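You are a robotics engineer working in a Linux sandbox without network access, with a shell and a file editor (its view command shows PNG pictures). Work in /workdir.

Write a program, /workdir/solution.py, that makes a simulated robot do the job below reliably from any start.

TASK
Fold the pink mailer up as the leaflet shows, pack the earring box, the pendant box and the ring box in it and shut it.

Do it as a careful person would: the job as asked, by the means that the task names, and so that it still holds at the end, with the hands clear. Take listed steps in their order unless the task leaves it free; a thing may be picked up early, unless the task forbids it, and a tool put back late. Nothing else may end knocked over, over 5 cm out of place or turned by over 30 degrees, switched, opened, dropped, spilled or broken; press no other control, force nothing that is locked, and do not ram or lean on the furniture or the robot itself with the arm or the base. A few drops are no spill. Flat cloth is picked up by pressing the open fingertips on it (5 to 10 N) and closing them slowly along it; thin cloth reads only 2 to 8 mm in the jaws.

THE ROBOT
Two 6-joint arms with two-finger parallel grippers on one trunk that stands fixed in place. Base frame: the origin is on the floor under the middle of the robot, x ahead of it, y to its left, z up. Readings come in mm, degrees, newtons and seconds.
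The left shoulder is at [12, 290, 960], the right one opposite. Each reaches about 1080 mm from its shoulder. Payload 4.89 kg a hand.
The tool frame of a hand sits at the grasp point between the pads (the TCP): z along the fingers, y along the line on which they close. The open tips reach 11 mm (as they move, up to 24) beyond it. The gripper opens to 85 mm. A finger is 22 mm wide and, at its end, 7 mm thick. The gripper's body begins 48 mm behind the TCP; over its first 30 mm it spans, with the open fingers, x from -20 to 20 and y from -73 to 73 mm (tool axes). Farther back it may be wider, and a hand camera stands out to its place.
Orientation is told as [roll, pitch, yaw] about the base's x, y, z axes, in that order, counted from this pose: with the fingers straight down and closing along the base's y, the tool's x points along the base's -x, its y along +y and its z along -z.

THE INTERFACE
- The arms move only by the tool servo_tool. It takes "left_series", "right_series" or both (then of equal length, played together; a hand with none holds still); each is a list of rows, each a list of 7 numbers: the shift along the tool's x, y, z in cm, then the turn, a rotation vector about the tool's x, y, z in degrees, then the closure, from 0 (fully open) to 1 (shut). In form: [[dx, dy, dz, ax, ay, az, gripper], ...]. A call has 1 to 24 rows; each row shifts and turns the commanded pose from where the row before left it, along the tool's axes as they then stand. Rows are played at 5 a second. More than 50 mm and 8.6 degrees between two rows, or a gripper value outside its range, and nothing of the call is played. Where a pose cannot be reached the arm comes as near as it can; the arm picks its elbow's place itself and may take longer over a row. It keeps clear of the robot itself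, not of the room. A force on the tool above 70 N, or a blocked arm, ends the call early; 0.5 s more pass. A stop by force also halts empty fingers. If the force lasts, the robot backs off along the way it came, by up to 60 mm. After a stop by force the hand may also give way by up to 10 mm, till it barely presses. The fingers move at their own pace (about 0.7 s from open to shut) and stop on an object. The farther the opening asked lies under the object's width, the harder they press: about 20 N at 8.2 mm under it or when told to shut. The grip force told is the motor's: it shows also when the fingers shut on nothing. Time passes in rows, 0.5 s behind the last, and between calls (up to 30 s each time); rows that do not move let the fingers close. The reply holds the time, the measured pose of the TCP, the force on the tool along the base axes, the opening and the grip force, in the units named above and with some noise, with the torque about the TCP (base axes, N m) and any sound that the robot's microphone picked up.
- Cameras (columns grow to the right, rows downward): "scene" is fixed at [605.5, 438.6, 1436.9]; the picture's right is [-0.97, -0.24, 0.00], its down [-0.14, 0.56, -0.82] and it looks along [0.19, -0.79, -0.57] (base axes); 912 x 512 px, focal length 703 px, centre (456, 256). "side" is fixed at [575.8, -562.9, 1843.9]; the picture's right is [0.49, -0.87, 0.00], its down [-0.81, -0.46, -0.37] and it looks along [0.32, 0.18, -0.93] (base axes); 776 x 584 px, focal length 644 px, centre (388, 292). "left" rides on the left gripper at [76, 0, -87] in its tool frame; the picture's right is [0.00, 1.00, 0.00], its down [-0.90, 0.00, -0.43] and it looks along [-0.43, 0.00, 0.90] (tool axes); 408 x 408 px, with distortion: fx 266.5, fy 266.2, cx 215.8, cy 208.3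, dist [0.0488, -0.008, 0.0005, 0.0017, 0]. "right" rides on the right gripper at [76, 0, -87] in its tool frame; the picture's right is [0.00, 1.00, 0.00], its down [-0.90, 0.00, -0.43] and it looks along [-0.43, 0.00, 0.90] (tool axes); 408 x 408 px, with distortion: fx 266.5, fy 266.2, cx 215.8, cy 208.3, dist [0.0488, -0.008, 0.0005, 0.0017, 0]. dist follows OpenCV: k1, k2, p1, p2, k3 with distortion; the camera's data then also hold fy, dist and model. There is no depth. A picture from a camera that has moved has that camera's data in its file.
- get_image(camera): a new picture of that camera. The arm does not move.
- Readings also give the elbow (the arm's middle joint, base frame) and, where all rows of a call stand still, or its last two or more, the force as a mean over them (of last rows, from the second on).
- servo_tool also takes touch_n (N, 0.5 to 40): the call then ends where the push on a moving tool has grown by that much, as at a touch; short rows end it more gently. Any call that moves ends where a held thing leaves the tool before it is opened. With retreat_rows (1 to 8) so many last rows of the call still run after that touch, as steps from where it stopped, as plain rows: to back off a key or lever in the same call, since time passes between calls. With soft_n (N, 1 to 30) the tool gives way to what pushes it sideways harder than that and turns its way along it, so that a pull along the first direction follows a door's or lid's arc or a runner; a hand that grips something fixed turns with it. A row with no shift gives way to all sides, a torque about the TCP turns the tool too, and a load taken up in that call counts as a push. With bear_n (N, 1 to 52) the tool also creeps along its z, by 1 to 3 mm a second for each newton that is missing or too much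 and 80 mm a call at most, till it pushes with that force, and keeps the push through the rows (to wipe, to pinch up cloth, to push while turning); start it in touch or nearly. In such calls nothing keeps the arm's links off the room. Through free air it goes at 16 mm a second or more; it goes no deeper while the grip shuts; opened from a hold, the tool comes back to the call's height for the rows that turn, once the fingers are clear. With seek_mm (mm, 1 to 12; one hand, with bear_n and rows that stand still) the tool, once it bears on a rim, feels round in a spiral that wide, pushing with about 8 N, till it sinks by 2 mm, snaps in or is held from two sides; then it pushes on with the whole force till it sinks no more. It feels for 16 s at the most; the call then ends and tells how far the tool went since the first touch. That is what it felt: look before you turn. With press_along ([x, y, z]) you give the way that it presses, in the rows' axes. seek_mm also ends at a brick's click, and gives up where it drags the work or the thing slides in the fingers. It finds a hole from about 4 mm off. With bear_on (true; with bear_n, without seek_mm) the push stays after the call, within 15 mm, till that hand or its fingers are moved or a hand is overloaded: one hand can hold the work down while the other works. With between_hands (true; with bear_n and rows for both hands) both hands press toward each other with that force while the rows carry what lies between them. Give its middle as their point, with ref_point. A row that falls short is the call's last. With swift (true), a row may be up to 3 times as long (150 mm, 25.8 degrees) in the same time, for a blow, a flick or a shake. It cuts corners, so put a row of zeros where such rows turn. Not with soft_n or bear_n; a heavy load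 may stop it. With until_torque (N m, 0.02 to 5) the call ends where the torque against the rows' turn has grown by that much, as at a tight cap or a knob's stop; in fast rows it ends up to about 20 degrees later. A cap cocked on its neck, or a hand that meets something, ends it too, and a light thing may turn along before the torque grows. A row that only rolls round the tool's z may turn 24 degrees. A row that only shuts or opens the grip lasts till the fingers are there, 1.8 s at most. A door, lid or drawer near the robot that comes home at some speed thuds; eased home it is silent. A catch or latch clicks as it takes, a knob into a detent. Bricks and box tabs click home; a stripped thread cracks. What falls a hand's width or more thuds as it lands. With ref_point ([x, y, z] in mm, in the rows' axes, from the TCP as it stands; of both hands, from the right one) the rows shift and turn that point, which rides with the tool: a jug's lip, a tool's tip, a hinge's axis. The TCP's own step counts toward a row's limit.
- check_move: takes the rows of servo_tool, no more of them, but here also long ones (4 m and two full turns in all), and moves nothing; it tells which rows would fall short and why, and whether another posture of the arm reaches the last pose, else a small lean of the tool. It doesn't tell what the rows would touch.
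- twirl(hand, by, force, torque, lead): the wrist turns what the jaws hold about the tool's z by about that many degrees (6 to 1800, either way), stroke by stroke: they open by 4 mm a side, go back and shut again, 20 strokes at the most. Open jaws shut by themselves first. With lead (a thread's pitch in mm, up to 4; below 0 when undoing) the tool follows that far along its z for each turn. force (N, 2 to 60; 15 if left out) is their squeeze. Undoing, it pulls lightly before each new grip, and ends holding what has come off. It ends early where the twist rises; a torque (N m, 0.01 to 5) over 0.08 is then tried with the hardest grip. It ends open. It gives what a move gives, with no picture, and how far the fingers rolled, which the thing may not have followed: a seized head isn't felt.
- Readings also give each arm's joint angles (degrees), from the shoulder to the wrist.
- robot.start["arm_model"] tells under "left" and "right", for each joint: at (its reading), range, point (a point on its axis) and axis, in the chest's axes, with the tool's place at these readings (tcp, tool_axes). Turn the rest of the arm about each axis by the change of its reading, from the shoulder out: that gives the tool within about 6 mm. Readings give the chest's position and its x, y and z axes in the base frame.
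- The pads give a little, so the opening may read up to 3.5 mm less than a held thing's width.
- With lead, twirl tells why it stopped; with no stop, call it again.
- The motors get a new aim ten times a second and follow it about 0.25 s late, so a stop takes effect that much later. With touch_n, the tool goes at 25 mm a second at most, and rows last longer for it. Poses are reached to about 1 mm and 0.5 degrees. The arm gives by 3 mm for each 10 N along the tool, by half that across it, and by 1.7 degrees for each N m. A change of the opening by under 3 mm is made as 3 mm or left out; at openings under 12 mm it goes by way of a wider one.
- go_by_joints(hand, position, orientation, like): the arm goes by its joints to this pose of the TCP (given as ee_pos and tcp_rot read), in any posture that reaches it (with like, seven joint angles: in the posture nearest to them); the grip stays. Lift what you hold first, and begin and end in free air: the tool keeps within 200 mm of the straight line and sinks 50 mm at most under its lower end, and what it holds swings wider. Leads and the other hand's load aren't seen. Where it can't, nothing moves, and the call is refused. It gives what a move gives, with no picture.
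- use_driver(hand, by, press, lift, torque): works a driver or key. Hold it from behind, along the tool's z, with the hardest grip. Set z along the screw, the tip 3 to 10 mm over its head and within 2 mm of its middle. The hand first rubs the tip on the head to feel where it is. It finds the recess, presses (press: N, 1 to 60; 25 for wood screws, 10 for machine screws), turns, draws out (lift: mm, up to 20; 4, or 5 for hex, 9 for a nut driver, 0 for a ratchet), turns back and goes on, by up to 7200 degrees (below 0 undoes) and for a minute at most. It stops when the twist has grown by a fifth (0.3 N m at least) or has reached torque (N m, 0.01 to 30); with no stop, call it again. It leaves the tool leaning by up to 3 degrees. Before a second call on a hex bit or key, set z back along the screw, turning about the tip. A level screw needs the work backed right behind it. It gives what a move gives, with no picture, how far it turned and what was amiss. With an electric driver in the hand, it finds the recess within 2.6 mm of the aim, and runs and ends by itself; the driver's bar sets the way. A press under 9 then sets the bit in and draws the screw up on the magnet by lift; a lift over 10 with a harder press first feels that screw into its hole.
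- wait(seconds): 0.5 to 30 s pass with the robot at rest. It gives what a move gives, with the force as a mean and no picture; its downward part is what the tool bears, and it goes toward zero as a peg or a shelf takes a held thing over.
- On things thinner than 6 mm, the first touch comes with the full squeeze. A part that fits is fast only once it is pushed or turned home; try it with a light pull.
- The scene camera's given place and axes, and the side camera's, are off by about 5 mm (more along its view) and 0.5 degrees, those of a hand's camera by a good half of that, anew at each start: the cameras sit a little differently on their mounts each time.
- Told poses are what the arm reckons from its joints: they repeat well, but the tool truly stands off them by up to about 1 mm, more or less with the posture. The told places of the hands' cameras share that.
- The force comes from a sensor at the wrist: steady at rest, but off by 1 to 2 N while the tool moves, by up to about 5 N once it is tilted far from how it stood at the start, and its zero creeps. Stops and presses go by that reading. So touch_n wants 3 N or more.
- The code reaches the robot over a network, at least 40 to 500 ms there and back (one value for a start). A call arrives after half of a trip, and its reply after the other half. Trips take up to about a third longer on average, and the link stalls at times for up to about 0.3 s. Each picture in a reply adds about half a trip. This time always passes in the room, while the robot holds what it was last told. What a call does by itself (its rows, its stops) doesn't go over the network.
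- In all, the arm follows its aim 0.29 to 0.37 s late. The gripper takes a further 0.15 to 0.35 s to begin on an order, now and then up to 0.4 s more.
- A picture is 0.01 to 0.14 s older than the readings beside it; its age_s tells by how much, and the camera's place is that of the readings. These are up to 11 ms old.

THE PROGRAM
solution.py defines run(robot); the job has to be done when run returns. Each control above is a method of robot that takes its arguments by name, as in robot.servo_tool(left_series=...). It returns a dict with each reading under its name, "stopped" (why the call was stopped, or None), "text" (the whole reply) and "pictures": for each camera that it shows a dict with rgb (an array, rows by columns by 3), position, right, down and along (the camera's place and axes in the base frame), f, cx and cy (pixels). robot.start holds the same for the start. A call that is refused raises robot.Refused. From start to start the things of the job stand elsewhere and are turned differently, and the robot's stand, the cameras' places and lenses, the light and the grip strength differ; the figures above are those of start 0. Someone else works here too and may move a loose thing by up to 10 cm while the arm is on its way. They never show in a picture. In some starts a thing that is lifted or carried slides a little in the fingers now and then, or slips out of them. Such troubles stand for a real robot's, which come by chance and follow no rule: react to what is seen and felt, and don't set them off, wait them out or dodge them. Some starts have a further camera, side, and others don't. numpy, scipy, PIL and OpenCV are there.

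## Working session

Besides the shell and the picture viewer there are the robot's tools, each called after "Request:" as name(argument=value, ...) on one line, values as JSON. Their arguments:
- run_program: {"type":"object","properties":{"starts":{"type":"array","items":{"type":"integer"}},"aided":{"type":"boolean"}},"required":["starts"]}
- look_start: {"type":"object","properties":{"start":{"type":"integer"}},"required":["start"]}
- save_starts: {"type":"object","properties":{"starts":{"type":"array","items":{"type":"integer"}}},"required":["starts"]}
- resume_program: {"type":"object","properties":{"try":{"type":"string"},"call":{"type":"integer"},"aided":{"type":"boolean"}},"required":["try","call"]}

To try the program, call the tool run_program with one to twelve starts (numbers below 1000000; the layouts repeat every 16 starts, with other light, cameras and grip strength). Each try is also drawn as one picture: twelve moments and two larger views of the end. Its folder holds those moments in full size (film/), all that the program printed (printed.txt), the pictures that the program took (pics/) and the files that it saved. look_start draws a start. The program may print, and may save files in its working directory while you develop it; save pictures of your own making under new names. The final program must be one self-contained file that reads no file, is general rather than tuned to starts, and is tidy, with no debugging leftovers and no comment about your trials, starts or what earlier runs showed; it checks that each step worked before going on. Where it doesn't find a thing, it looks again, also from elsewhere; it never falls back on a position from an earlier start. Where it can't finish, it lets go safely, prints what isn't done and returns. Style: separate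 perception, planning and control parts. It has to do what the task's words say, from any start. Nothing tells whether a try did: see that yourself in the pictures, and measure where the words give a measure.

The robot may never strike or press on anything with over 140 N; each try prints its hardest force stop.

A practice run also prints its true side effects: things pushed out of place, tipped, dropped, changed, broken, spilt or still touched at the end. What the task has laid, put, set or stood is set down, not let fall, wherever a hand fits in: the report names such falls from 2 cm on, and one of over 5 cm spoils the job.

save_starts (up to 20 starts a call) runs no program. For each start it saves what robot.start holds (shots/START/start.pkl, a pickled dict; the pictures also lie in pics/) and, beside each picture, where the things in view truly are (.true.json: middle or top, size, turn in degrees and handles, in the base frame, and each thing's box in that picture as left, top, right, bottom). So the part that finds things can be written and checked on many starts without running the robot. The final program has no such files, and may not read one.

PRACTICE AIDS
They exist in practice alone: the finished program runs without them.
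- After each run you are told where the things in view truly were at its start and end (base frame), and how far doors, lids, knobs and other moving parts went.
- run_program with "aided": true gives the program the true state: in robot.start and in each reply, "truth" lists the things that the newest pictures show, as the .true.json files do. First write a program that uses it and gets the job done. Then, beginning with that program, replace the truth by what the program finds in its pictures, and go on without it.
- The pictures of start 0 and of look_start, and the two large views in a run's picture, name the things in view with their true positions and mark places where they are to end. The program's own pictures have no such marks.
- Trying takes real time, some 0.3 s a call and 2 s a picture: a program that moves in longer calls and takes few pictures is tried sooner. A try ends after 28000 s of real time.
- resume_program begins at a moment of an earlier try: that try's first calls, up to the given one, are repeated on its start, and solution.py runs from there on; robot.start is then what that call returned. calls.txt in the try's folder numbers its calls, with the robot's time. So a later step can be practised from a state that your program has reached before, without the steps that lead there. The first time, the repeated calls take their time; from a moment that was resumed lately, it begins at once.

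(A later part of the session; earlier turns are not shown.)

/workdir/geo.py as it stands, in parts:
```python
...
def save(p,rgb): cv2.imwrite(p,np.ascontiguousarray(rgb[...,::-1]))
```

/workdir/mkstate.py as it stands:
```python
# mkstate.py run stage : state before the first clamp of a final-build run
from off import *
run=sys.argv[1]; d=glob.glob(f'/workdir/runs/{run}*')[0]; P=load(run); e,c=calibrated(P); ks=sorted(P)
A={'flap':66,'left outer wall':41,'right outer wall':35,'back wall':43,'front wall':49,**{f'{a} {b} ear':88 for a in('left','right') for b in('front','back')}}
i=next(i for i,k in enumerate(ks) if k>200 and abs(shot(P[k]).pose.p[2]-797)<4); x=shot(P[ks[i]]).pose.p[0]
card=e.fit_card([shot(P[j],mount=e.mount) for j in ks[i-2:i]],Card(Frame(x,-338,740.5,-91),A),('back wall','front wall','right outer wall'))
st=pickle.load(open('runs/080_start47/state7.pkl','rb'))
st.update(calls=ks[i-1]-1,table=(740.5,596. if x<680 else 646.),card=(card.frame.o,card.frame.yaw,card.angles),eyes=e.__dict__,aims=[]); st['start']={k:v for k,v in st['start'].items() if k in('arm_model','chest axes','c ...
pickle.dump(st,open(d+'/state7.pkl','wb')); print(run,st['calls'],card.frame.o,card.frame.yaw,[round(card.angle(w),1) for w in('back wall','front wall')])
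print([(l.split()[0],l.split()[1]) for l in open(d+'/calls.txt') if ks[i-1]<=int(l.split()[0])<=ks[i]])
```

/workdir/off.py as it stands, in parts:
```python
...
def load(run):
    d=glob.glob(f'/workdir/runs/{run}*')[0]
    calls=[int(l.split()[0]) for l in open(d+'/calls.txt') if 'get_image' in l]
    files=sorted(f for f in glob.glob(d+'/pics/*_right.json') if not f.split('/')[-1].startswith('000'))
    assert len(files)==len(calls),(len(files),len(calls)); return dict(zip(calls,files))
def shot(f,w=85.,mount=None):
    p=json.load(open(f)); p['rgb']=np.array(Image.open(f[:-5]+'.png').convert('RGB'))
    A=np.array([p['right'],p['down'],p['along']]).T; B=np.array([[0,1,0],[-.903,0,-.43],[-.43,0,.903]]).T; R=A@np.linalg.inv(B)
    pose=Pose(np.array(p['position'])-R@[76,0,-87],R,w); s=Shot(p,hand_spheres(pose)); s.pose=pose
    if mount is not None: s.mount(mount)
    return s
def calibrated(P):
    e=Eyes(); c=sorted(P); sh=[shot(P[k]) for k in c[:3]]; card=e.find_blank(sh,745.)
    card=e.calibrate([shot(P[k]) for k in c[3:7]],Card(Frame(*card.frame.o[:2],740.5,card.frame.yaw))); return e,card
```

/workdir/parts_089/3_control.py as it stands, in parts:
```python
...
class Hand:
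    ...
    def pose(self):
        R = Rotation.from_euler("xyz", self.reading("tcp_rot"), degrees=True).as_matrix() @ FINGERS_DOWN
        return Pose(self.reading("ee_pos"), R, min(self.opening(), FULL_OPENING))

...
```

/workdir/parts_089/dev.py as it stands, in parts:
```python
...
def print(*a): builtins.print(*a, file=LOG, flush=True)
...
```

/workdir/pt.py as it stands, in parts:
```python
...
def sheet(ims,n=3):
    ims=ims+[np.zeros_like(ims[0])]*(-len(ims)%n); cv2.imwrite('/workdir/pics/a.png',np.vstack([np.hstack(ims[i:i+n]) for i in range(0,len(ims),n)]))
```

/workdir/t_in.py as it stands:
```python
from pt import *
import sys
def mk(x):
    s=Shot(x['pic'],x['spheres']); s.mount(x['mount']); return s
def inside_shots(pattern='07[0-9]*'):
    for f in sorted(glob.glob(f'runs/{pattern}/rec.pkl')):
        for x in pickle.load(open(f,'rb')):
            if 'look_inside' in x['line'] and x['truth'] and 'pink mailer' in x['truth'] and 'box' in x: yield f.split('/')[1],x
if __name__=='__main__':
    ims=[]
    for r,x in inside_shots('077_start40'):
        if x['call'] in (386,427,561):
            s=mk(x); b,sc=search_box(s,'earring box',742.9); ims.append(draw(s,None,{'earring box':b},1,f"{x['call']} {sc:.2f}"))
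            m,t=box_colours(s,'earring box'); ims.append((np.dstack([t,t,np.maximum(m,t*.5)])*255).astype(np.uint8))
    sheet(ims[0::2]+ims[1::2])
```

Request:
run_program(starts=[112,113,114,115,116,117,118,119], aided=false)

```text
start 112: the program ran to its end; ended at 1053 s after 401 calls; force stops 0; side effects: none; picture: runs/090_start112/film.png
truly, at the start (base frame, mm): pink mailer middle [824.0, -364.0, 741.0], turned -86.0 degrees; earring box middle [960.0, -184.0, 750.0], turned 140.0 degrees; pink mailer inside top [828.0, -364.0, 743.0], turned -86.0 degrees; pendant box middle [887.0, -96.0, 749.0], turned 177.0 degrees; ring box middle [795.0, -104.0, 752.0], turned 12.0 degrees; pink mailer right front ear middle [760.0, -470.0, 741.0], turned to -0.0 degrees (shut 90.0, open 0.0); pink mailer front wall middle [751.0, -370.0, 741.0], turned to 0.0 degrees (shut 90.0, open 0.0); cleaner bottle middle [755.0, -42.0, 773.0], turned -90.0 degrees; polish jar middle [755.0, 15.0, 760.0], turned -90.0 degrees; pink mailer left front ear middle [744.0, -269.0, 741.0], turned to -0.0 degrees (shut 90.0, open 0.0); wax stick middle [813.0, 15.0, 763.0], turned -90.0 degrees; pink mailer right outer wall middle [832.0, -472.0, 741.0], turned to -0.0 degrees (shut 90.0, open 0.0); pink mailer right wall top middle [834.0, -499.0, 741.0], turned to -0.0 degrees (shut 90.0, open 0.0); pink mailer right inner wall middle [836.0, -525.0, 741.0], turned to 0.0 degrees (shut 90.0, open 0.0); ear back tin middle [817.0, -42.0, 760.0], turned -90.0 degrees; dusting brush middle [865.0, 15.0, 772.0], turned -90.0 degrees
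truly, at the end (base frame, mm): pink mailer middle [713.0, -347.0, 741.0], turned -90.0 degrees; earring box middle [714.0, -390.0, 753.0], turned -180.0 degrees; pink mailer inside top [717.0, -347.0, 743.0], turned -90.0 degrees; pendant box middle [716.0, -299.0, 752.0], turned 90.0 degrees; ring box middle [716.0, -341.0, 755.0], turned 0.0 degrees; pink mailer right wall top middle [713.0, -427.0, 789.0], turned to 92.7 degrees (shut 90.0, open 0.0); pink mailer right lid wing middle [713.0, -419.0, 770.0], turned to 89.1 degrees (shut 90.0, open 0.0); pink mailer right front ear middle [685.0, -427.0, 764.0], turned to 89.4 degrees (shut 90.0, open 0.0); pink mailer right outer wall middle [713.0, -430.0, 766.0], turned to 89.4 degrees (shut 90.0, open 0.0); pink mailer right inner wall middle [713.0, -423.0, 766.0], turned to 86.5 degrees (shut 90.0, open 0.0); pink mailer right back ear middle [741.0, -427.0, 764.0], turned to 89.4 degrees (shut 90.0, open 0.0); pink mailer lid middle [713.0, -347.0, 787.0], turned to 91.3 degrees (shut 90.0, open 0.0); pink mailer front wall middle [664.0, -347.0, 765.0], turned to 89.2 degrees (shut 90.0, open 0.0); pink mailer tuck flap middle [667.0, -347.0, 765.0], turned to 88.1 degrees (shut 90.0, open 0.0); pink mailer back wall middle [761.0, -347.0, 766.0], turned to 91.3 degrees (shut 90.0, open 0.0); pink mailer left wall top middle [713.0, -267.0, 790.0], turned to 89.6 degrees (shut 90.0, open 0.0)
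truly, parts that move: pink mailer right front ear turns from 90 (shut) to 0 (open) degrees: -0 at the start, -0 to 169.8 on the way, 89.4 at the end; pink mailer front wall turns from 90 (shut) to 0 (open) degrees: 0 at the start, 0 to 92.9 on the way, 89.2 at the end; pink mailer left front ear turns from 90 (shut) to 0 (open) degrees: -0 at the start, -0.2 to 168.4 on the way, 89.4 at the end; pink mailer right outer wall turns from 90 (shut) to 0 (open) degrees: -0 at the start, -0 to 90.5 on the way, 89.4 at the end; pink mailer right wall top turns from 90 (shut) to 0 (open) degrees: -0 at the start, -0 to 99 on the way, 92.7 at the end; pink mailer right inner wall turns from 90 (shut) to 0 (open) degrees: 0 at the start, 0 to 99.7 on the way, 86.5 at the end; pink mailer left outer wall turns from 90 (shut) to 0 (open) degrees: -0 at the start, -0 to 90.5 on the way, 89.4 at the end; pink mailer right back ear turns from 90 (shut) to 0 (open) degrees: 0 at the start, 0 to 170 on the way, 89.4 at the end
The mailer is folded, packed and shut.

start 113: the program ran to its end; ended at 976 s after 424 calls; force stops 0; side effects: none; picture: runs/090_start113/film.png
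truly, at the start (base frame, mm): pink mailer middle [758.0, -342.0, 741.0], turned -85.0 degrees; earring box middle [636.0, -87.0, 750.0], turned 158.0 degrees; pink mailer inside top [762.0, -341.0, 743.0], turned -85.0 degrees; pendant box middle [651.0, -187.0, 749.0], turned 51.0 degrees; ring box middle [899.0, -168.0, 752.0], turned 45.0 degrees; pink mailer right front ear middle [695.0, -448.0, 741.0], turned to -0.0 degrees (shut 90.0, open 0.0); pink mailer front wall middle [686.0, -348.0, 741.0], turned to 0.0 degrees (shut 90.0, open 0.0); pink mailer right outer wall middle [767.0, -449.0, 741.0], turned to -0.0 degrees (shut 90.0, open 0.0); pink mailer right wall top middle [769.0, -476.0, 741.0], turned to -0.0 degrees (shut 90.0, open 0.0); pink mailer right inner wall middle [771.0, -503.0, 741.0], turned to 0.0 degrees (shut 90.0, open 0.0); pink mailer left front ear middle [679.0, -247.0, 741.0], turned to -0.0 degrees (shut 90.0, open 0.0); polish jar middle [705.0, 15.0, 760.0], turned -90.0 degrees; pink mailer right back ear middle [837.0, -437.0, 741.0], turned to 0.0 degrees (shut 90.0, open 0.0); pink mailer left outer wall middle [749.0, -235.0, 741.0], turned to -0.0 degrees (shut 90.0, open 0.0); cleaner bottle middle [705.0, -42.0, 773.0], turned -90.0 degrees; pink mailer back wall middle [831.0, -336.0, 741.0], turned to -0.0 degrees (shut 90.0, open 0.0)
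truly, at the end (base frame, mm): pink mailer middle [658.0, -342.0, 741.0], turned -91.0 degrees; earring box middle [658.0, -381.0, 753.0], turned 179.0 degrees; pink mailer inside top [662.0, -342.0, 743.0], turned -91.0 degrees; pendant box middle [661.0, -296.0, 752.0], turned 89.0 degrees; ring box middle [661.0, -336.0, 755.0], turned -1.0 degrees; pink mailer right wall top middle [657.0, -422.0, 789.0], turned to 92.6 degrees (shut 90.0, open 0.0); pink mailer right lid wing middle [658.0, -414.0, 770.0], turned to 89.0 degrees (shut 90.0, open 0.0); pink mailer right front ear middle [629.0, -421.0, 764.0], turned to 89.4 degrees (shut 90.0, open 0.0); pink mailer right outer wall middle [657.0, -425.0, 766.0], turned to 89.4 degrees (shut 90.0, open 0.0); pink mailer right inner wall middle [657.0, -418.0, 766.0], turned to 86.5 degrees (shut 90.0, open 0.0); pink mailer right back ear middle [685.0, -422.0, 764.0], turned to 89.4 degrees (shut 90.0, open 0.0); pink mailer lid middle [659.0, -342.0, 787.0], turned to 91.4 degrees (shut 90.0, open 0.0); pink mailer front wall middle [609.0, -341.0, 765.0], turned to 89.2 degrees (shut 90.0, open 0.0); pink mailer tuck flap middle [612.0, -341.0, 765.0], turned to 88.0 degrees (shut 90.0, open 0.0); pink mailer back wall middle [707.0, -342.0, 766.0], turned to 91.3 degrees (shut 90.0, open 0.0); pink mailer left wall top middle [659.0, -261.0, 790.0], turned to 89.7 degrees (shut 90.0, open 0.0)
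truly, parts that move: pink mailer right front ear turns from 90 (shut) to 0 (open) degrees: -0 at the start, -0 to 171.1 on the way, 89.4 at the end; pink mailer front wall turns from 90 (shut) to 0 (open) degrees: 0 at the start, 0 to 92.9 on the way, 89.2 at the end; pink mailer right outer wall turns from 90 (shut) to 0 (open) degrees: -0 at the start, -0 to 90.5 on the way, 89.4 at the end; pink mailer right wall top turns from 90 (shut) to 0 (open) degrees: -0 at the start, -0 to 98.9 on the way, 92.6 at the end; pink mailer right inner wall turns from 90 (shut) to 0 (open) degrees: 0 at the start, 0 to 109.2 on the way, 86.5 at the end; pink mailer left front ear turns from 90 (shut) to 0 (open) degrees: -0 at the start, -0.1 to 170.4 on the way, 89.4 at the end; pink mailer right back ear turns from 90 (shut) to 0 (open) degrees: 0 at the start, 0 to 171.1 on the way, 89.4 at the end; pink mailer left outer wall turns from 90 (shut) to 0 (open) degrees: -0 at the start, -0.1 to 90.6 on the way, 89.4 at the end
The mailer is folded, packed and shut.

start 114: the program ran to its end; ended at 1104 s after 439 calls; force stops 0; side effects: none; picture: runs/090_start114/film.png
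truly, at the start (base frame, mm): pink mailer middle [711.0, -406.0, 741.0], turned -86.0 degrees; earring box middle [715.0, -109.0, 750.0], turned 173.0 degrees; pink mailer inside top [715.0, -406.0, 743.0], turned -86.0 degrees; pendant box middle [783.0, -200.0, 749.0], turned -167.0 degrees; ring box middle [917.0, -98.0, 752.0], turned 54.0 degrees; cleaner bottle middle [705.0, -42.0, 773.0], turned -90.0 degrees; polish jar middle [705.0, 15.0, 760.0], turned -90.0 degrees; wax stick middle [763.0, 15.0, 763.0], turned -90.0 degrees; ear back tin middle [767.0, -42.0, 760.0], turned -90.0 degrees; dusting brush middle [815.0, 15.0, 772.0], turned -90.0 degrees; pink mailer front wall middle [638.0, -412.0, 741.0], turned to 0.0 degrees (shut 90.0, open 0.0); pink mailer right front ear middle [647.0, -512.0, 741.0], turned to -0.0 degrees (shut 90.0, open 0.0); buffing block middle [843.0, -42.0, 758.0], turned -90.0 degrees; pink mailer left inner wall middle [698.0, -245.0, 741.0], turned to 0.0 degrees (shut 90.0, open 0.0); pink mailer left front ear middle [632.0, -311.0, 741.0], turned to -0.0 degrees (shut 90.0, open 0.0); pink mailer left wall top middle [700.0, -272.0, 741.0], turned to -0.0 degrees (shut 90.0, open 0.0)
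truly, at the end (base frame, mm): pink mailer middle [660.0, -341.0, 741.0], turned -90.0 degrees; earring box middle [665.0, -380.0, 753.0], turned -179.0 degrees; pink mailer inside top [664.0, -341.0, 743.0], turned -90.0 degrees; pendant box middle [660.0, -296.0, 752.0], turned -89.0 degrees; ring box middle [660.0, -335.0, 755.0], turned 91.0 degrees; pink mailer right wall top middle [660.0, -421.0, 789.0], turned to 92.7 degrees (shut 90.0, open 0.0); pink mailer right front ear middle [632.0, -421.0, 764.0], turned to 89.4 degrees (shut 90.0, open 0.0); pink mailer right lid wing middle [661.0, -413.0, 770.0], turned to 89.7 degrees (shut 90.0, open 0.0); pink mailer right outer wall middle [660.0, -424.0, 766.0], turned to 89.4 degrees (shut 90.0, open 0.0); pink mailer right inner wall middle [660.0, -417.0, 766.0], turned to 86.4 degrees (shut 90.0, open 0.0); pink mailer right back ear middle [688.0, -421.0, 764.0], turned to 89.4 degrees (shut 90.0, open 0.0); pink mailer lid middle [660.0, -341.0, 787.0], turned to 91.4 degrees (shut 90.0, open 0.0); pink mailer front wall middle [610.0, -341.0, 765.0], turned to 89.2 degrees (shut 90.0, open 0.0); pink mailer tuck flap middle [613.0, -341.0, 765.0], turned to 88.0 degrees (shut 90.0, open 0.0); pink mailer back wall middle [708.0, -340.0, 766.0], turned to 91.2 degrees (shut 90.0, open 0.0); pink mailer left wall top middle [659.0, -261.0, 790.0], turned to 86.4 degrees (shut 90.0, open 0.0)
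truly, parts that move: pink mailer front wall turns from 90 (shut) to 0 (open) degrees: 0 at the start, 0 to 92.9 on the way, 89.2 at the end; pink mailer right front ear turns from 90 (shut) to 0 (open) degrees: -0 at the start, -0 to 169.7 on the way, 89.4 at the end; pink mailer left inner wall turns from 90 (shut) to 0 (open) degrees: 0 at the start, -0.6 to 109.9 on the way, 92.7 at the end; pink mailer left front ear turns from 90 (shut) to 0 (open) degrees: -0 at the start, -0 to 170.1 on the way, 89.4 at the end; pink mailer left wall top turns from 90 (shut) to 0 (open) degrees: -0 at the start, -0.8 to 91 on the way, 86.4 at the end; pink mailer right outer wall turns from 90 (shut) to 0 (open) degrees: -0 at the start, -0.1 to 90.8 on the way, 89.4 at the end; pink mailer right wall top turns from 90 (shut) to 0 (open) degrees: -0 at the start, -0.6 to 99 on the way, 92.7 at the end; pink mailer right inner wall turns from 90 (shut) to 0 (open) degrees: 0 at the start, -5 to 100.9 on the way, 86.4 at the end
The mailer is folded, packed and shut.

start 115: the program ran to its end; ended at 1063 s after 424 calls; force stops 0; side effects: none; picture: runs/090_start115/film.png
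truly, at the start (base frame, mm): pink mailer middle [835.0, -423.0, 741.0], turned -65.0 degrees; earring box middle [717.0, -172.0, 750.0], turned 71.0 degrees; pink mailer inside top [839.0, -421.0, 743.0], turned -65.0 degrees; pendant box middle [936.0, -184.0, 749.0], turned 172.0 degrees; ring box middle [854.0, -213.0, 752.0], turned 134.0 degrees; polish jar middle [755.0, -35.0, 760.0], turned -90.0 degrees; cleaner bottle middle [755.0, -92.0, 773.0], turned -90.0 degrees; pink mailer left front ear middle [728.0, -361.0, 741.0], turned to -0.0 degrees (shut 90.0, open 0.0); pink mailer front wall middle [769.0, -453.0, 741.0], turned to 0.0 degrees (shut 90.0, open 0.0); wax stick middle [813.0, -35.0, 763.0], turned -90.0 degrees; ear back tin middle [817.0, -92.0, 760.0], turned -90.0 degrees; pink mailer right front ear middle [813.0, -544.0, 741.0], turned to -0.0 degrees (shut 90.0, open 0.0); dusting brush middle [865.0, -35.0, 772.0], turned -90.0 degrees; pink mailer left outer wall middle [790.0, -325.0, 741.0], turned to -0.0 degrees (shut 90.0, open 0.0); pink mailer left wall top middle [778.0, -300.0, 741.0], turned to -0.0 degrees (shut 90.0, open 0.0); pink mailer left inner wall middle [767.0, -276.0, 741.0], turned to 0.0 degrees (shut 90.0, open 0.0)
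truly, at the end (base frame, mm): pink mailer middle [706.0, -343.0, 741.0], turned -91.0 degrees; earring box middle [707.0, -381.0, 753.0], turned 89.0 degrees; pink mailer inside top [710.0, -343.0, 743.0], turned -91.0 degrees; pendant box middle [710.0, -296.0, 752.0], turned 89.0 degrees; ring box middle [708.0, -335.0, 755.0], turned 89.0 degrees; pink mailer right wall top middle [705.0, -423.0, 789.0], turned to 92.5 degrees (shut 90.0, open 0.0); pink mailer right lid wing middle [706.0, -415.0, 770.0], turned to 89.5 degrees (shut 90.0, open 0.0); pink mailer right front ear middle [677.0, -422.0, 764.0], turned to 89.4 degrees (shut 90.0, open 0.0); pink mailer right outer wall middle [705.0, -426.0, 766.0], turned to 89.4 degrees (shut 90.0, open 0.0); pink mailer right inner wall middle [705.0, -419.0, 766.0], turned to 86.6 degrees (shut 90.0, open 0.0); pink mailer right back ear middle [733.0, -423.0, 764.0], turned to 89.4 degrees (shut 90.0, open 0.0); pink mailer lid middle [707.0, -343.0, 787.0], turned to 91.4 degrees (shut 90.0, open 0.0); pink mailer front wall middle [657.0, -342.0, 765.0], turned to 89.2 degrees (shut 90.0, open 0.0); pink mailer tuck flap middle [660.0, -342.0, 765.0], turned to 88.0 degrees (shut 90.0, open 0.0); pink mailer back wall middle [755.0, -343.0, 766.0], turned to 91.2 degrees (shut 90.0, open 0.0); pink mailer left wall top middle [708.0, -262.0, 789.0], turned to 91.2 degrees (shut 90.0, open 0.0)
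truly, parts that move: pink mailer left front ear turns from 90 (shut) to 0 (open) degrees: -0 at the start, -0 to 168.2 on the way, 89.4 at the end; pink mailer front wall turns from 90 (shut) to 0 (open) degrees: 0 at the start, 0 to 92.9 on the way, 89.2 at the end; pink mailer right front ear turns from 90 (shut) to 0 (open) degrees: -0 at the start, -0 to 170.1 on the way, 89.4 at the end; pink mailer left outer wall turns from 90 (shut) to 0 (open) degrees: -0 at the start, -0 to 90.5 on the way, 89.4 at the end; pink mailer left wall top turns from 90 (shut) to 0 (open) degrees: -0 at the start, -0 to 96.9 on the way, 91.2 at the end; pink mailer left inner wall turns from 90 (shut) to 0 (open) degrees: 0 at the start, 0 to 109.4 on the way, 87.9 at the end; pink mailer right outer wall turns from 90 (shut) to 0 (open) degrees: -0 at the start, -0.1 to 90.5 on the way, 89.4 at the end; pink mailer right wall top turns from 90 (shut) to 0 (open) degrees: -0 at the start, -0 to 98.9 on the way, 92.5 at the end
The mailer is folded, packed and shut.

start 116: the program ran to its end; ended at 974 s after 445 calls; force stops 0; side effects: none; picture: runs/090_start116/film.png
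truly, at the start (base frame, mm): pink mailer middle [773.0, -451.0, 741.0], turned -76.0 degrees; earring box middle [722.0, -195.0, 750.0], turned 131.0 degrees; pink mailer inside top [776.0, -450.0, 743.0], turned -76.0 degrees; pendant box middle [881.0, -188.0, 749.0], turned 50.0 degrees; ring box middle [887.0, -279.0, 752.0], turned -158.0 degrees; polish jar middle [705.0, -35.0, 760.0], turned -90.0 degrees; cleaner bottle middle [705.0, -92.0, 773.0], turned -90.0 degrees; wax stick middle [763.0, -35.0, 763.0], turned -90.0 degrees; ear back tin middle [767.0, -92.0, 760.0], turned -90.0 degrees; dusting brush middle [815.0, -35.0, 772.0], turned -90.0 degrees; pink mailer front wall middle [702.0, -469.0, 741.0], turned to 0.0 degrees (shut 90.0, open 0.0); pink mailer right front ear middle [728.0, -566.0, 741.0], turned to -0.0 degrees (shut 90.0, open 0.0); pink mailer left front ear middle [678.0, -371.0, 741.0], turned to -0.0 degrees (shut 90.0, open 0.0); buffing block middle [843.0, -92.0, 758.0], turned -90.0 degrees; yellow cloth middle [831.0, 128.0, 756.0], its own corners [[731.0, 159.0, 752.0], [751.0, 90.0, 752.0], [916.0, 114.0, 741.0], [904.0, 210.0, 741.0]], 29% lying open; pink mailer right outer wall middle [799.0, -555.0, 741.0], turned to -0.0 degrees (shut 90.0, open 0.0)
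truly, at the end (base frame, mm): pink mailer middle [660.0, -341.0, 741.0], turned -91.0 degrees; earring box middle [661.0, -382.0, 753.0], turned 89.0 degrees; pink mailer inside top [664.0, -341.0, 743.0], turned -91.0 degrees; pendant box middle [660.0, -297.0, 752.0], turned 89.0 degrees; ring box middle [661.0, -336.0, 755.0], turned 179.0 degrees; pink mailer right wall top middle [658.0, -421.0, 790.0], turned to 87.6 degrees (shut 90.0, open 0.0); pink mailer right lid wing middle [659.0, -413.0, 770.0], turned to 88.6 degrees (shut 90.0, open 0.0); pink mailer right front ear middle [630.0, -420.0, 764.0], turned to 89.4 degrees (shut 90.0, open 0.0); pink mailer right outer wall middle [658.0, -424.0, 766.0], turned to 89.4 degrees (shut 90.0, open 0.0); pink mailer right inner wall middle [658.0, -417.0, 767.0], turned to 91.5 degrees (shut 90.0, open 0.0); pink mailer right back ear middle [686.0, -421.0, 764.0], turned to 89.4 degrees (shut 90.0, open 0.0); pink mailer lid middle [660.0, -341.0, 787.0], turned to 91.4 degrees (shut 90.0, open 0.0); pink mailer front wall middle [610.0, -340.0, 765.0], turned to 89.2 degrees (shut 90.0, open 0.0); pink mailer tuck flap middle [613.0, -340.0, 765.0], turned to 88.0 degrees (shut 90.0, open 0.0); pink mailer back wall middle [708.0, -342.0, 766.0], turned to 91.3 degrees (shut 90.0, open 0.0); pink mailer left wall top middle [661.0, -261.0, 790.0], turned to 88.7 degrees (shut 90.0, open 0.0)
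truly, parts that move: pink mailer front wall turns from 90 (shut) to 0 (open) degrees: 0 at the start, 0 to 92.9 on the way, 89.2 at the end; pink mailer right front ear turns from 90 (shut) to 0 (open) degrees: -0 at the start, -0 to 170 on the way, 89.4 at the end; pink mailer left front ear turns from 90 (shut) to 0 (open) degrees: -0 at the start, -0 to 168.1 on the way, 89.4 at the end; pink mailer right outer wall turns from 90 (shut) to 0 (open) degrees: -0 at the start, -0 to 90.5 on the way, 89.4 at the end; pink mailer right wall top turns from 90 (shut) to 0 (open) degrees: -0 at the start, -0 to 99 on the way, 87.6 at the end; pink mailer right inner wall turns from 90 (shut) to 0 (open) degrees: 0 at the start, 0 to 110.4 on the way, 91.5 at the end; pink mailer left outer wall turns from 90 (shut) to 0 (open) degrees: -0 at the start, -0.2 to 90.6 on the way, 89.4 at the end; pink mailer right back ear turns from 90 (shut) to 0 (open) degrees: 0 at the start, 0 to 169.5 on the way, 89.4 at the end
The mailer is folded, packed and shut.

start 117: the program ran to its end; ended at 994 s after 417 calls; force stops 0; side effects: none; picture: runs/090_start117/film.png
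truly, at the start (base frame, mm): pink mailer middle [727.0, -462.0, 741.0], turned -44.0 degrees; earring box middle [926.0, -197.0, 750.0], turned 85.0 degrees; pink mailer inside top [729.0, -459.0, 743.0], turned -44.0 degrees; pendant box middle [826.0, -88.0, 749.0], turned -93.0 degrees; ring box middle [796.0, -208.0, 752.0], turned -172.0 degrees; pink mailer left front ear middle [604.0, -443.0, 741.0], turned to -0.0 degrees (shut 90.0, open 0.0); pink mailer left inner wall middle [611.0, -349.0, 741.0], turned to 0.0 degrees (shut 90.0, open 0.0); pink mailer left wall top middle [630.0, -368.0, 741.0], turned to -0.0 degrees (shut 90.0, open 0.0); pink mailer left outer wall middle [650.0, -387.0, 741.0], turned to -0.0 degrees (shut 90.0, open 0.0); cleaner bottle middle [705.0, -42.0, 773.0], turned -90.0 degrees; pink mailer front wall middle [676.0, -514.0, 741.0], turned to 0.0 degrees (shut 90.0, open 0.0); polish jar middle [705.0, 15.0, 760.0], turned -90.0 degrees; pink mailer left back ear middle [705.0, -340.0, 741.0], turned to 0.0 degrees (shut 90.0, open 0.0); wax stick middle [763.0, 15.0, 763.0], turned -90.0 degrees; ear back tin middle [767.0, -42.0, 760.0], turned -90.0 degrees; pink mailer back wall middle [778.0, -410.0, 741.0], turned to -0.0 degrees (shut 90.0, open 0.0)
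truly, at the end (base frame, mm): pink mailer middle [657.0, -344.0, 741.0], turned -91.0 degrees; earring box middle [656.0, -382.0, 753.0], turned 89.0 degrees; pink mailer inside top [661.0, -344.0, 743.0], turned -91.0 degrees; pendant box middle [658.0, -298.0, 752.0], turned -91.0 degrees; ring box middle [657.0, -337.0, 755.0], turned 179.0 degrees; pink mailer right wall top middle [655.0, -424.0, 789.0], turned to 92.5 degrees (shut 90.0, open 0.0); pink mailer right lid wing middle [656.0, -416.0, 770.0], turned to 89.7 degrees (shut 90.0, open 0.0); pink mailer right front ear middle [627.0, -423.0, 764.0], turned to 89.4 degrees (shut 90.0, open 0.0); pink mailer right outer wall middle [655.0, -427.0, 766.0], turned to 89.4 degrees (shut 90.0, open 0.0); pink mailer right inner wall middle [655.0, -420.0, 766.0], turned to 86.6 degrees (shut 90.0, open 0.0); pink mailer right back ear middle [683.0, -424.0, 764.0], turned to 89.4 degrees (shut 90.0, open 0.0); pink mailer lid middle [657.0, -344.0, 787.0], turned to 91.3 degrees (shut 90.0, open 0.0); pink mailer front wall middle [607.0, -343.0, 765.0], turned to 89.1 degrees (shut 90.0, open 0.0); pink mailer tuck flap middle [610.0, -343.0, 765.0], turned to 88.2 degrees (shut 90.0, open 0.0); pink mailer back wall middle [705.0, -345.0, 766.0], turned to 91.4 degrees (shut 90.0, open 0.0); pink mailer left wall top middle [658.0, -263.0, 790.0], turned to 87.7 degrees (shut 90.0, open 0.0)
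truly, parts that move: pink mailer left front ear turns from 90 (shut) to 0 (open) degrees: -0 at the start, -0 to 170.7 on the way, 89.4 at the end; pink mailer left inner wall turns from 90 (shut) to 0 (open) degrees: 0 at the start, 0 to 110.4 on the way, 91.5 at the end; pink mailer left wall top turns from 90 (shut) to 0 (open) degrees: -0 at the start, -0 to 98.7 on the way, 87.7 at the end; pink mailer left outer wall turns from 90 (shut) to 0 (open) degrees: -0 at the start, -0.1 to 90.5 on the way, 89.4 at the end; pink mailer front wall turns from 90 (shut) to 0 (open) degrees: 0 at the start, 0 to 92.9 on the way, 89.1 at the end; pink mailer left back ear turns from 90 (shut) to 0 (open) degrees: 0 at the start, 0 to 168.7 on the way, 89.4 at the end; pink mailer back wall turns from 90 (shut) to 0 (open) degrees: -0 at the start, -0.1 to 92.9 on the way, 91.4 at the end; pink mailer left lid wing turns from 90 (shut) to 0 (open) degrees: 0 at the start, 0 to 166.6 on the way, 89.6 at the end
The mailer is folded, packed and shut.

start 118: the program ran to its end; ended at 972 s after 435 calls; force stops 0; side effects: none; picture: runs/090_start118/film.png
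truly, at the start (base frame, mm): pink mailer middle [774.0, -379.0, 741.0], turned 44.0 degrees; earring box middle [732.0, -103.0, 750.0], turned 159.0 degrees; pink mailer inside top [772.0, -377.0, 743.0], turned 44.0 degrees; pendant box middle [810.0, -152.0, 749.0], turned 11.0 degrees; ring box middle [965.0, -228.0, 752.0], turned -118.0 degrees; pink mailer left inner wall middle [658.0, -492.0, 741.0], turned to 0.0 degrees (shut 90.0, open 0.0); polish jar middle [705.0, 15.0, 760.0], turned -90.0 degrees; cleaner bottle middle [705.0, -42.0, 773.0], turned -90.0 degrees; pink mailer left wall top middle [678.0, -473.0, 741.0], turned to -0.0 degrees (shut 90.0, open 0.0); wax stick middle [763.0, 15.0, 763.0], turned -90.0 degrees; pink mailer left outer wall middle [697.0, -454.0, 741.0], turned to -0.0 degrees (shut 90.0, open 0.0); pink mailer left back ear middle [652.0, -398.0, 741.0], turned to 0.0 degrees (shut 90.0, open 0.0); ear back tin middle [767.0, -42.0, 760.0], turned -90.0 degrees; dusting brush middle [815.0, 15.0, 772.0], turned -90.0 degrees; pink mailer left front ear middle [752.0, -501.0, 741.0], turned to -0.0 degrees (shut 90.0, open 0.0); pink mailer left lid wing middle [609.0, -337.0, 741.0], turned to 0.0 degrees (shut 90.0, open 0.0)
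truly, at the end (base frame, mm): pink mailer middle [659.0, -340.0, 741.0], turned -92.0 degrees; earring box middle [659.0, -382.0, 753.0], turned 178.0 degrees; pink mailer inside top [663.0, -340.0, 743.0], turned -92.0 degrees; pendant box middle [663.0, -292.0, 752.0], turned 88.0 degrees; ring box middle [660.0, -334.0, 755.0], turned -93.0 degrees; pink mailer right wall top middle [656.0, -420.0, 789.0], turned to 92.5 degrees (shut 90.0, open 0.0); pink mailer right lid wing middle [657.0, -412.0, 770.0], turned to 88.9 degrees (shut 90.0, open 0.0); pink mailer right front ear middle [627.0, -419.0, 764.0], turned to 89.4 degrees (shut 90.0, open 0.0); pink mailer right outer wall middle [656.0, -423.0, 766.0], turned to 89.4 degrees (shut 90.0, open 0.0); pink mailer right inner wall middle [656.0, -416.0, 766.0], turned to 86.7 degrees (shut 90.0, open 0.0); pink mailer right back ear middle [683.0, -421.0, 764.0], turned to 89.4 degrees (shut 90.0, open 0.0); pink mailer lid middle [659.0, -340.0, 787.0], turned to 91.4 degrees (shut 90.0, open 0.0); pink mailer front wall middle [609.0, -338.0, 765.0], turned to 89.2 degrees (shut 90.0, open 0.0); pink mailer tuck flap middle [612.0, -338.0, 765.0], turned to 88.0 degrees (shut 90.0, open 0.0); pink mailer back wall middle [707.0, -342.0, 766.0], turned to 91.3 degrees (shut 90.0, open 0.0); pink mailer left wall top middle [662.0, -260.0, 790.0], turned to 87.8 degrees (shut 90.0, open 0.0)
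truly, parts that move: pink mailer left inner wall turns from 90 (shut) to 0 (open) degrees: 0 at the start, 0 to 109.5 on the way, 91.3 at the end; pink mailer left wall top turns from 90 (shut) to 0 (open) degrees: -0 at the start, -0 to 99 on the way, 87.8 at the end; pink mailer left outer wall turns from 90 (shut) to 0 (open) degrees: -0 at the start, -0.1 to 90.5 on the way, 89.4 at the end; pink mailer left back ear turns from 90 (shut) to 0 (open) degrees: 0 at the start, 0 to 169.8 on the way, 89.4 at the end; pink mailer left front ear turns from 90 (shut) to 0 (open) degrees: -0 at the start, -0 to 169.2 on the way, 89.4 at the end; pink mailer left lid wing turns from 90 (shut) to 0 (open) degrees: 0 at the start, 0 to 163.6 on the way, 88.6 at the end; pink mailer back wall turns from 90 (shut) to 0 (open) degrees: -0 at the start, -0.1 to 92.9 on the way, 91.3 at the end; pink mailer front wall turns from 90 (shut) to 0 (open) degrees: 0 at the start, 0 to 92.9 on the way, 89.2 at the end
The mailer is folded, packed and shut.

start 119: the program ran to its end; ended at 1094 s after 373 calls; force stops 0; side effects: none; picture: runs/090_start119/film.png
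truly, at the start (base frame, mm): pink mailer middle [828.0, -386.0, 741.0], turned -177.0 degrees; earring box middle [735.0, -179.0, 750.0], turned -172.0 degrees; pink mailer inside top [828.0, -390.0, 743.0], turned -177.0 degrees; pendant box middle [852.0, -209.0, 749.0], turned -119.0 degrees; ring box middle [939.0, -151.0, 752.0], turned -13.0 degrees; pink mailer right inner wall middle [667.0, -395.0, 741.0], turned to -0.0 degrees (shut 90.0, open 0.0); pink mailer right back ear middle [731.0, -463.0, 741.0], turned to 0.0 degrees (shut 90.0, open 0.0); pink mailer right wall top middle [693.0, -393.0, 741.0], turned to -0.0 degrees (shut 90.0, open 0.0); pink mailer right outer wall middle [720.0, -392.0, 741.0], turned to -0.0 degrees (shut 90.0, open 0.0); pink mailer right lid wing middle [746.0, -536.0, 741.0], turned to 0.0 degrees (shut 90.0, open 0.0); pink mailer right front ear middle [723.0, -320.0, 741.0], turned to -0.0 degrees (shut 90.0, open 0.0); pink mailer back wall middle [832.0, -459.0, 741.0], turned to -0.0 degrees (shut 90.0, open 0.0); pink mailer lid middle [835.0, -531.0, 741.0], turned to -0.0 degrees (shut 90.0, open 0.0); polish jar middle [755.0, -35.0, 760.0], turned -90.0 degrees; cleaner bottle middle [755.0, -92.0, 773.0], turned -90.0 degrees; pink mailer tuck flap middle [839.0, -598.0, 741.0], turned to -0.0 degrees (shut 90.0, open 0.0)
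truly, at the end (base frame, mm): pink mailer middle [692.0, -315.0, 741.0], turned -97.0 degrees; earring box middle [785.0, -745.0, 750.0], turned -180.0 degrees; pink mailer inside top [696.0, -316.0, 743.0], turned -97.0 degrees; pendant box middle [698.0, -745.0, 749.0], turned -90.0 degrees; ring box middle [702.0, -660.0, 752.0], turned 0.0 degrees; pink mailer right inner wall middle [672.0, -468.0, 774.0], turned to 0.9 degrees (shut 90.0, open 0.0); pink mailer right front ear middle [634.0, -395.0, 771.0], turned to 71.0 degrees (shut 90.0, open 0.0); pink mailer right wall top middle [675.0, -445.0, 763.0], turned to 1.1 degrees (shut 90.0, open 0.0); pink mailer right back ear middle [733.0, -408.0, 771.0], turned to 71.1 degrees (shut 90.0, open 0.0); pink mailer right lid wing middle [801.0, -419.0, 805.0], turned to -0.4 degrees (shut 90.0, open 0.0); pink mailer right outer wall middle [679.0, -420.0, 751.0], turned to 24.3 degrees (shut 90.0, open 0.0); pink mailer tuck flap middle [842.0, -335.0, 855.0], turned to 63.6 degrees (shut 90.0, open 0.0); pink mailer front wall middle [629.0, -307.0, 760.0], turned to 51.4 degrees (shut 90.0, open 0.0); pink mailer lid middle [812.0, -331.0, 804.0], turned to -0.3 degrees (shut 90.0, open 0.0); pink mailer back wall middle [759.0, -324.0, 757.0], turned to 41.2 degrees (shut 90.0, open 0.0); pink mailer left front ear middle [656.0, -230.0, 772.0], turned to 89.9 degrees (shut 90.0, open 0.0)
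truly, parts that move: pink mailer right inner wall turns from 90 (shut) to 0 (open) degrees: -0 at the start, -0 to 5.3 on the way, 0.9 at the end; pink mailer right back ear turns from 90 (shut) to 0 (open) degrees: 0 at the start, 0 to 170.3 on the way, 71.1 at the end; pink mailer right wall top turns from 90 (shut) to 0 (open) degrees: -0 at the start, -0 to 6.2 on the way, 1.1 at the end; pink mailer right outer wall turns from 90 (shut) to 0 (open) degrees: -0 at the start, -0.1 to 87.3 on the way, 24.3 at the end; pink mailer right lid wing turns from 90 (shut) to 0 (open) degrees: 0 at the start, -0.5 to 0.7 on the way, -0.4 at the end; pink mailer right front ear turns from 90 (shut) to 0 (open) degrees: -0 at the start, -0 to 169.2 on the way, 71 at the end; pink mailer back wall turns from 90 (shut) to 0 (open) degrees: -0 at the start, -0.2 to 91 on the way, 41.2 at the end; pink mailer lid turns from 90 (shut) to 0 (open) degrees: -0 at the start, -2 to 0.4 on the way, -0.3 at the end
Stopped, as the left wall does not lock. Not done: rolling the left wall over; rolling the right wall over; folding the right wing; folding the left wing; packing the boxes; shutting the lid.
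```

```bash
cd /workdir; cat off.py; ls runs/090_start119/pics | tr '\n' ' '; echo; python3 mkstate.py 090_start119; cat t_cl.py
```

```text
from pt import *
from PIL import Image
def load(run):
    d=glob.glob(f'/workdir/runs/{run}*')[0]
    calls=[int(l.split()[0]) for l in open(d+'/calls.txt') if 'get_image' in l]
    files=sorted(f for f in glob.glob(d+'/pics/*_right.json') if not f.split('/')[-1].startswith('000'))
    assert len(files)==len(calls),(len(files),len(calls)); return dict(zip(calls,files))
def shot(f,w=85.,mount=None):
    p=json.load(open(f)); p['rgb']=np.array(Image.open(f[:-5]+'.png').convert('RGB'))
    A=np.array([p['right'],p['down'],p['along']]).T; B=np.array([[0,1,0],[-.903,0,-.43],[-.43,0,.903]]).T; R=A@np.linalg.inv(B)
    pose=Pose(np.array(p['position'])-R@[76,0,-87],R,w); s=Shot(p,hand_spheres(pose)); s.pose=pose
    if mount is not None: s.mount(mount)
    return s
def calibrated(P):
    e=Eyes(); c=sorted(P); sh=[shot(P[k]) for k in c[:3]]; card=e.find_blank(sh,745.)
    card=e.calibrate([shot(P[k]) for k in c[3:7]],Card(Frame(*card.frame.o[:2],740.5,card.frame.yaw))); return e,card
000_left.json 000_left.png 000_right.json 000_right.png 000_scene.json 000_scene.png 000_side.json 000_side.png 004_right.json 004_right.png 006_right.json 006_right.png 009_right.json 009_right.png 017_right.json 017_right.png 019_right.json 019_right.png 022_right.json 022_right.png 024_right.json 024_right.png 027_right.json 027_right.png 029_right.json 029_right.png 041_right.json 041_right.png 044_right.json 044_right.png 047_right.json 047_right.png 060_right.json 060_right.png 062_right.json 062_right.png 065_right.json 065_right.png 077_right.json 077_right.png 079_right.json 079_right.png 088_right.json 088_right.png 096_right.json 096_right.png 104_right.json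 104_right.png 114_right.json 114_right.png 137_right.json 137_right.png 139_right.json 139_right.png 149_right.json 149_right.png 157_right.json 157_right.png 167_right.json 167_right.png 170_right.json 170_right.png 180_right.json 180_right.png 188_right.json 188_right.png 207_right.json 207_right.png 217_right.json 217_right.png 225_right.json 225_right.png 237_right.json 237_right.png 240_right.json 240_right.png 248_right.json 248_right.png 262_right.json 262_right.png 264_right.json 264_right.png 270_right.json 270_right.png 276_right.json 276_right.png 282_right.json 282_right.png 289_right.json 289_right.png 295_right.json 295_right.png 297_right.json 297_right.png 304_right.json 304_right.png 310_right.json 310_right.png 316_right.json 316_right.png 322_right.json 322_right.png 330_right.json 330_right.png 332_right.json 332_right.png 339_right.json 339_right.png 344_right.json 344_right.png 346_right.json 346_right.png 352_right.json 352_right.png 355_right.json 355_right.png 360_right.json 360_right.png 362_right.json 362_right.png 365_right.json 365_right.png 367_right.json 367_right.png 374_right.json 374_right.png 379_right.json 379_right.png 381_right.json 381_right.png 388_right.json 388_right.png 391_right.json 391_right.png 396_right.json 396_right.png 398_right.json 398_right.png 405_right.json 405_right.png 410_right.json 410_right.png 412_right.json 412_right.png 418_right.json 418_right.png 424_right.json 424_right.png 426_right.json 426_right.png 
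090_start119 219 [ 701.36 -338.87  740.5 ] -90.32190923315791 [np.float64(40.6), np.float64(47.6)]
[('220', '591.7'), ('221', '595.7'), ('222', '597.6'), ('223', '599.4'), ('224', '628.0'), ('225', '628.5')]
from t_in import *
ims=[]
for r,calls in (('077_start37',(228,234,254,280)),('077_start45',(237,)),('077_start40',(230,))):
    for x in pickle.load(open(f'runs/{r}/rec.pkl','rb')):
        if x['call'] in calls:
            s=mk(x); T=x['truth']; ims.append(draw(s,None,{},1,f"{r[-2:]} {x['call']}"))
            print(r,x['call'],{k[12:]:v['now'] for k,v in T.items() if 'now' in v and ('right' in k and 'ear' in k or k[12:] in('back wall','front wall'))}, x.get('card') and {k:round(v,1) for k,v in x['card'][2].items() if 'right' in k and 'ear' in k or k in('back wall','front wall')})
sheet(ims)
```

```bash
cd /workdir; cat > t.py <<'E'
from off import *
P=load('090_start119'); e,c=calibrated(P); ks=[k for k in sorted(P) if k>=218]
print(ks)
ims=[]
for k in ks[:16]:
    s=shot(P[k],mount=e.mount); print(k,s.pose.p.round(1))
    im=np.array(Image.open(P[k][:-5]+'.png').convert('RGB')); cv2.putText(im,str(k),(5,20),0,0.7,(255,255,0),2); ims.append(im)
Image.fromarray(np.vstack([np.hstack(ims[i:i+4]) for i in range(0,12,4)])).save('pics/a.png')
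E
python3 t.py; sed -n 219,262p runs/090_start119/calls.txt | tr '\n' ';'
```

```text
[218, 220, 225, 231, 237, 243, 249, 251, 257, 263, 269, 275, 282, 284, 290, 295, 297, 302, 305, 310, 312, 315, 317, 323, 328, 330, 336, 339, 344, 346, 352, 357, 359, 365, 370, 372]
218 [ 719.4 -339.3 1031. ]
220 [ 656.  -470.8  995.1]
225 [ 701.8 -419.7  798.1]
231 [ 702.2 -420.   796.9]
237 [ 704.1 -420.4  796.1]
243 [ 705.7 -420.3  795.2]
249 [ 720.3 -339.  1018.5]
251 [ 656.8 -469.6  995.5]
257 [ 695.8 -424.3  797.2]
263 [ 695.9 -424.7  795.5]
269 [ 696.9 -425.5  794.8]
275 [ 699.1 -430.9  792.2]
282 [ 711.4 -341.8 1030.2]
284 [ 648.1 -471.9  994.7]
290 [ 694.3 -398.4  796.4]
295 [ 721.9 -319.7 1029.8]
219 591.2 s servo_tool;220 591.7 s get_image;221 595.7 s servo_tool;222 597.6 s servo_tool;223 599.4 s servo_tool;224 628.0 s servo_tool;225 628.5 s get_image;226 631.1 s servo_tool;227 633.2 s servo_tool;228 635.3 s servo_tool;229 637.3 s servo_tool;230 639.3 s servo_tool;231 639.9 s get_image;232 642.5 s servo_tool;233 644.5 s servo_tool;234 646.6 s servo_tool;235 648.6 s servo_tool;236 650.5 s servo_tool;237 651.0 s get_image;238 653.4 s servo_tool;239 655.4 s servo_tool;240 657.4 s servo_tool;241 659.4 s servo_tool;242 662.1 s servo_tool;243 662.5 s get_image;244 665.8 s servo_tool;245 667.1 s servo_tool;246 669.0 s servo_tool;247 670.4 s servo_tool;248 675.1 s servo_tool;249 675.6 s get_image;250 679.3 s servo_tool;251 679.8 s get_image;252 684.0 s servo_tool;253 686.1 s servo_tool;254 687.9 s servo_tool;255 720.9 s servo_tool;256 723.2 s servo_tool;257 723.7 s get_image;258 726.5 s servo_tool;259 728.4 s servo_tool;260 730.4 s servo_tool;261 732.4 s servo_tool;262 734.4 s servo_tool;
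```

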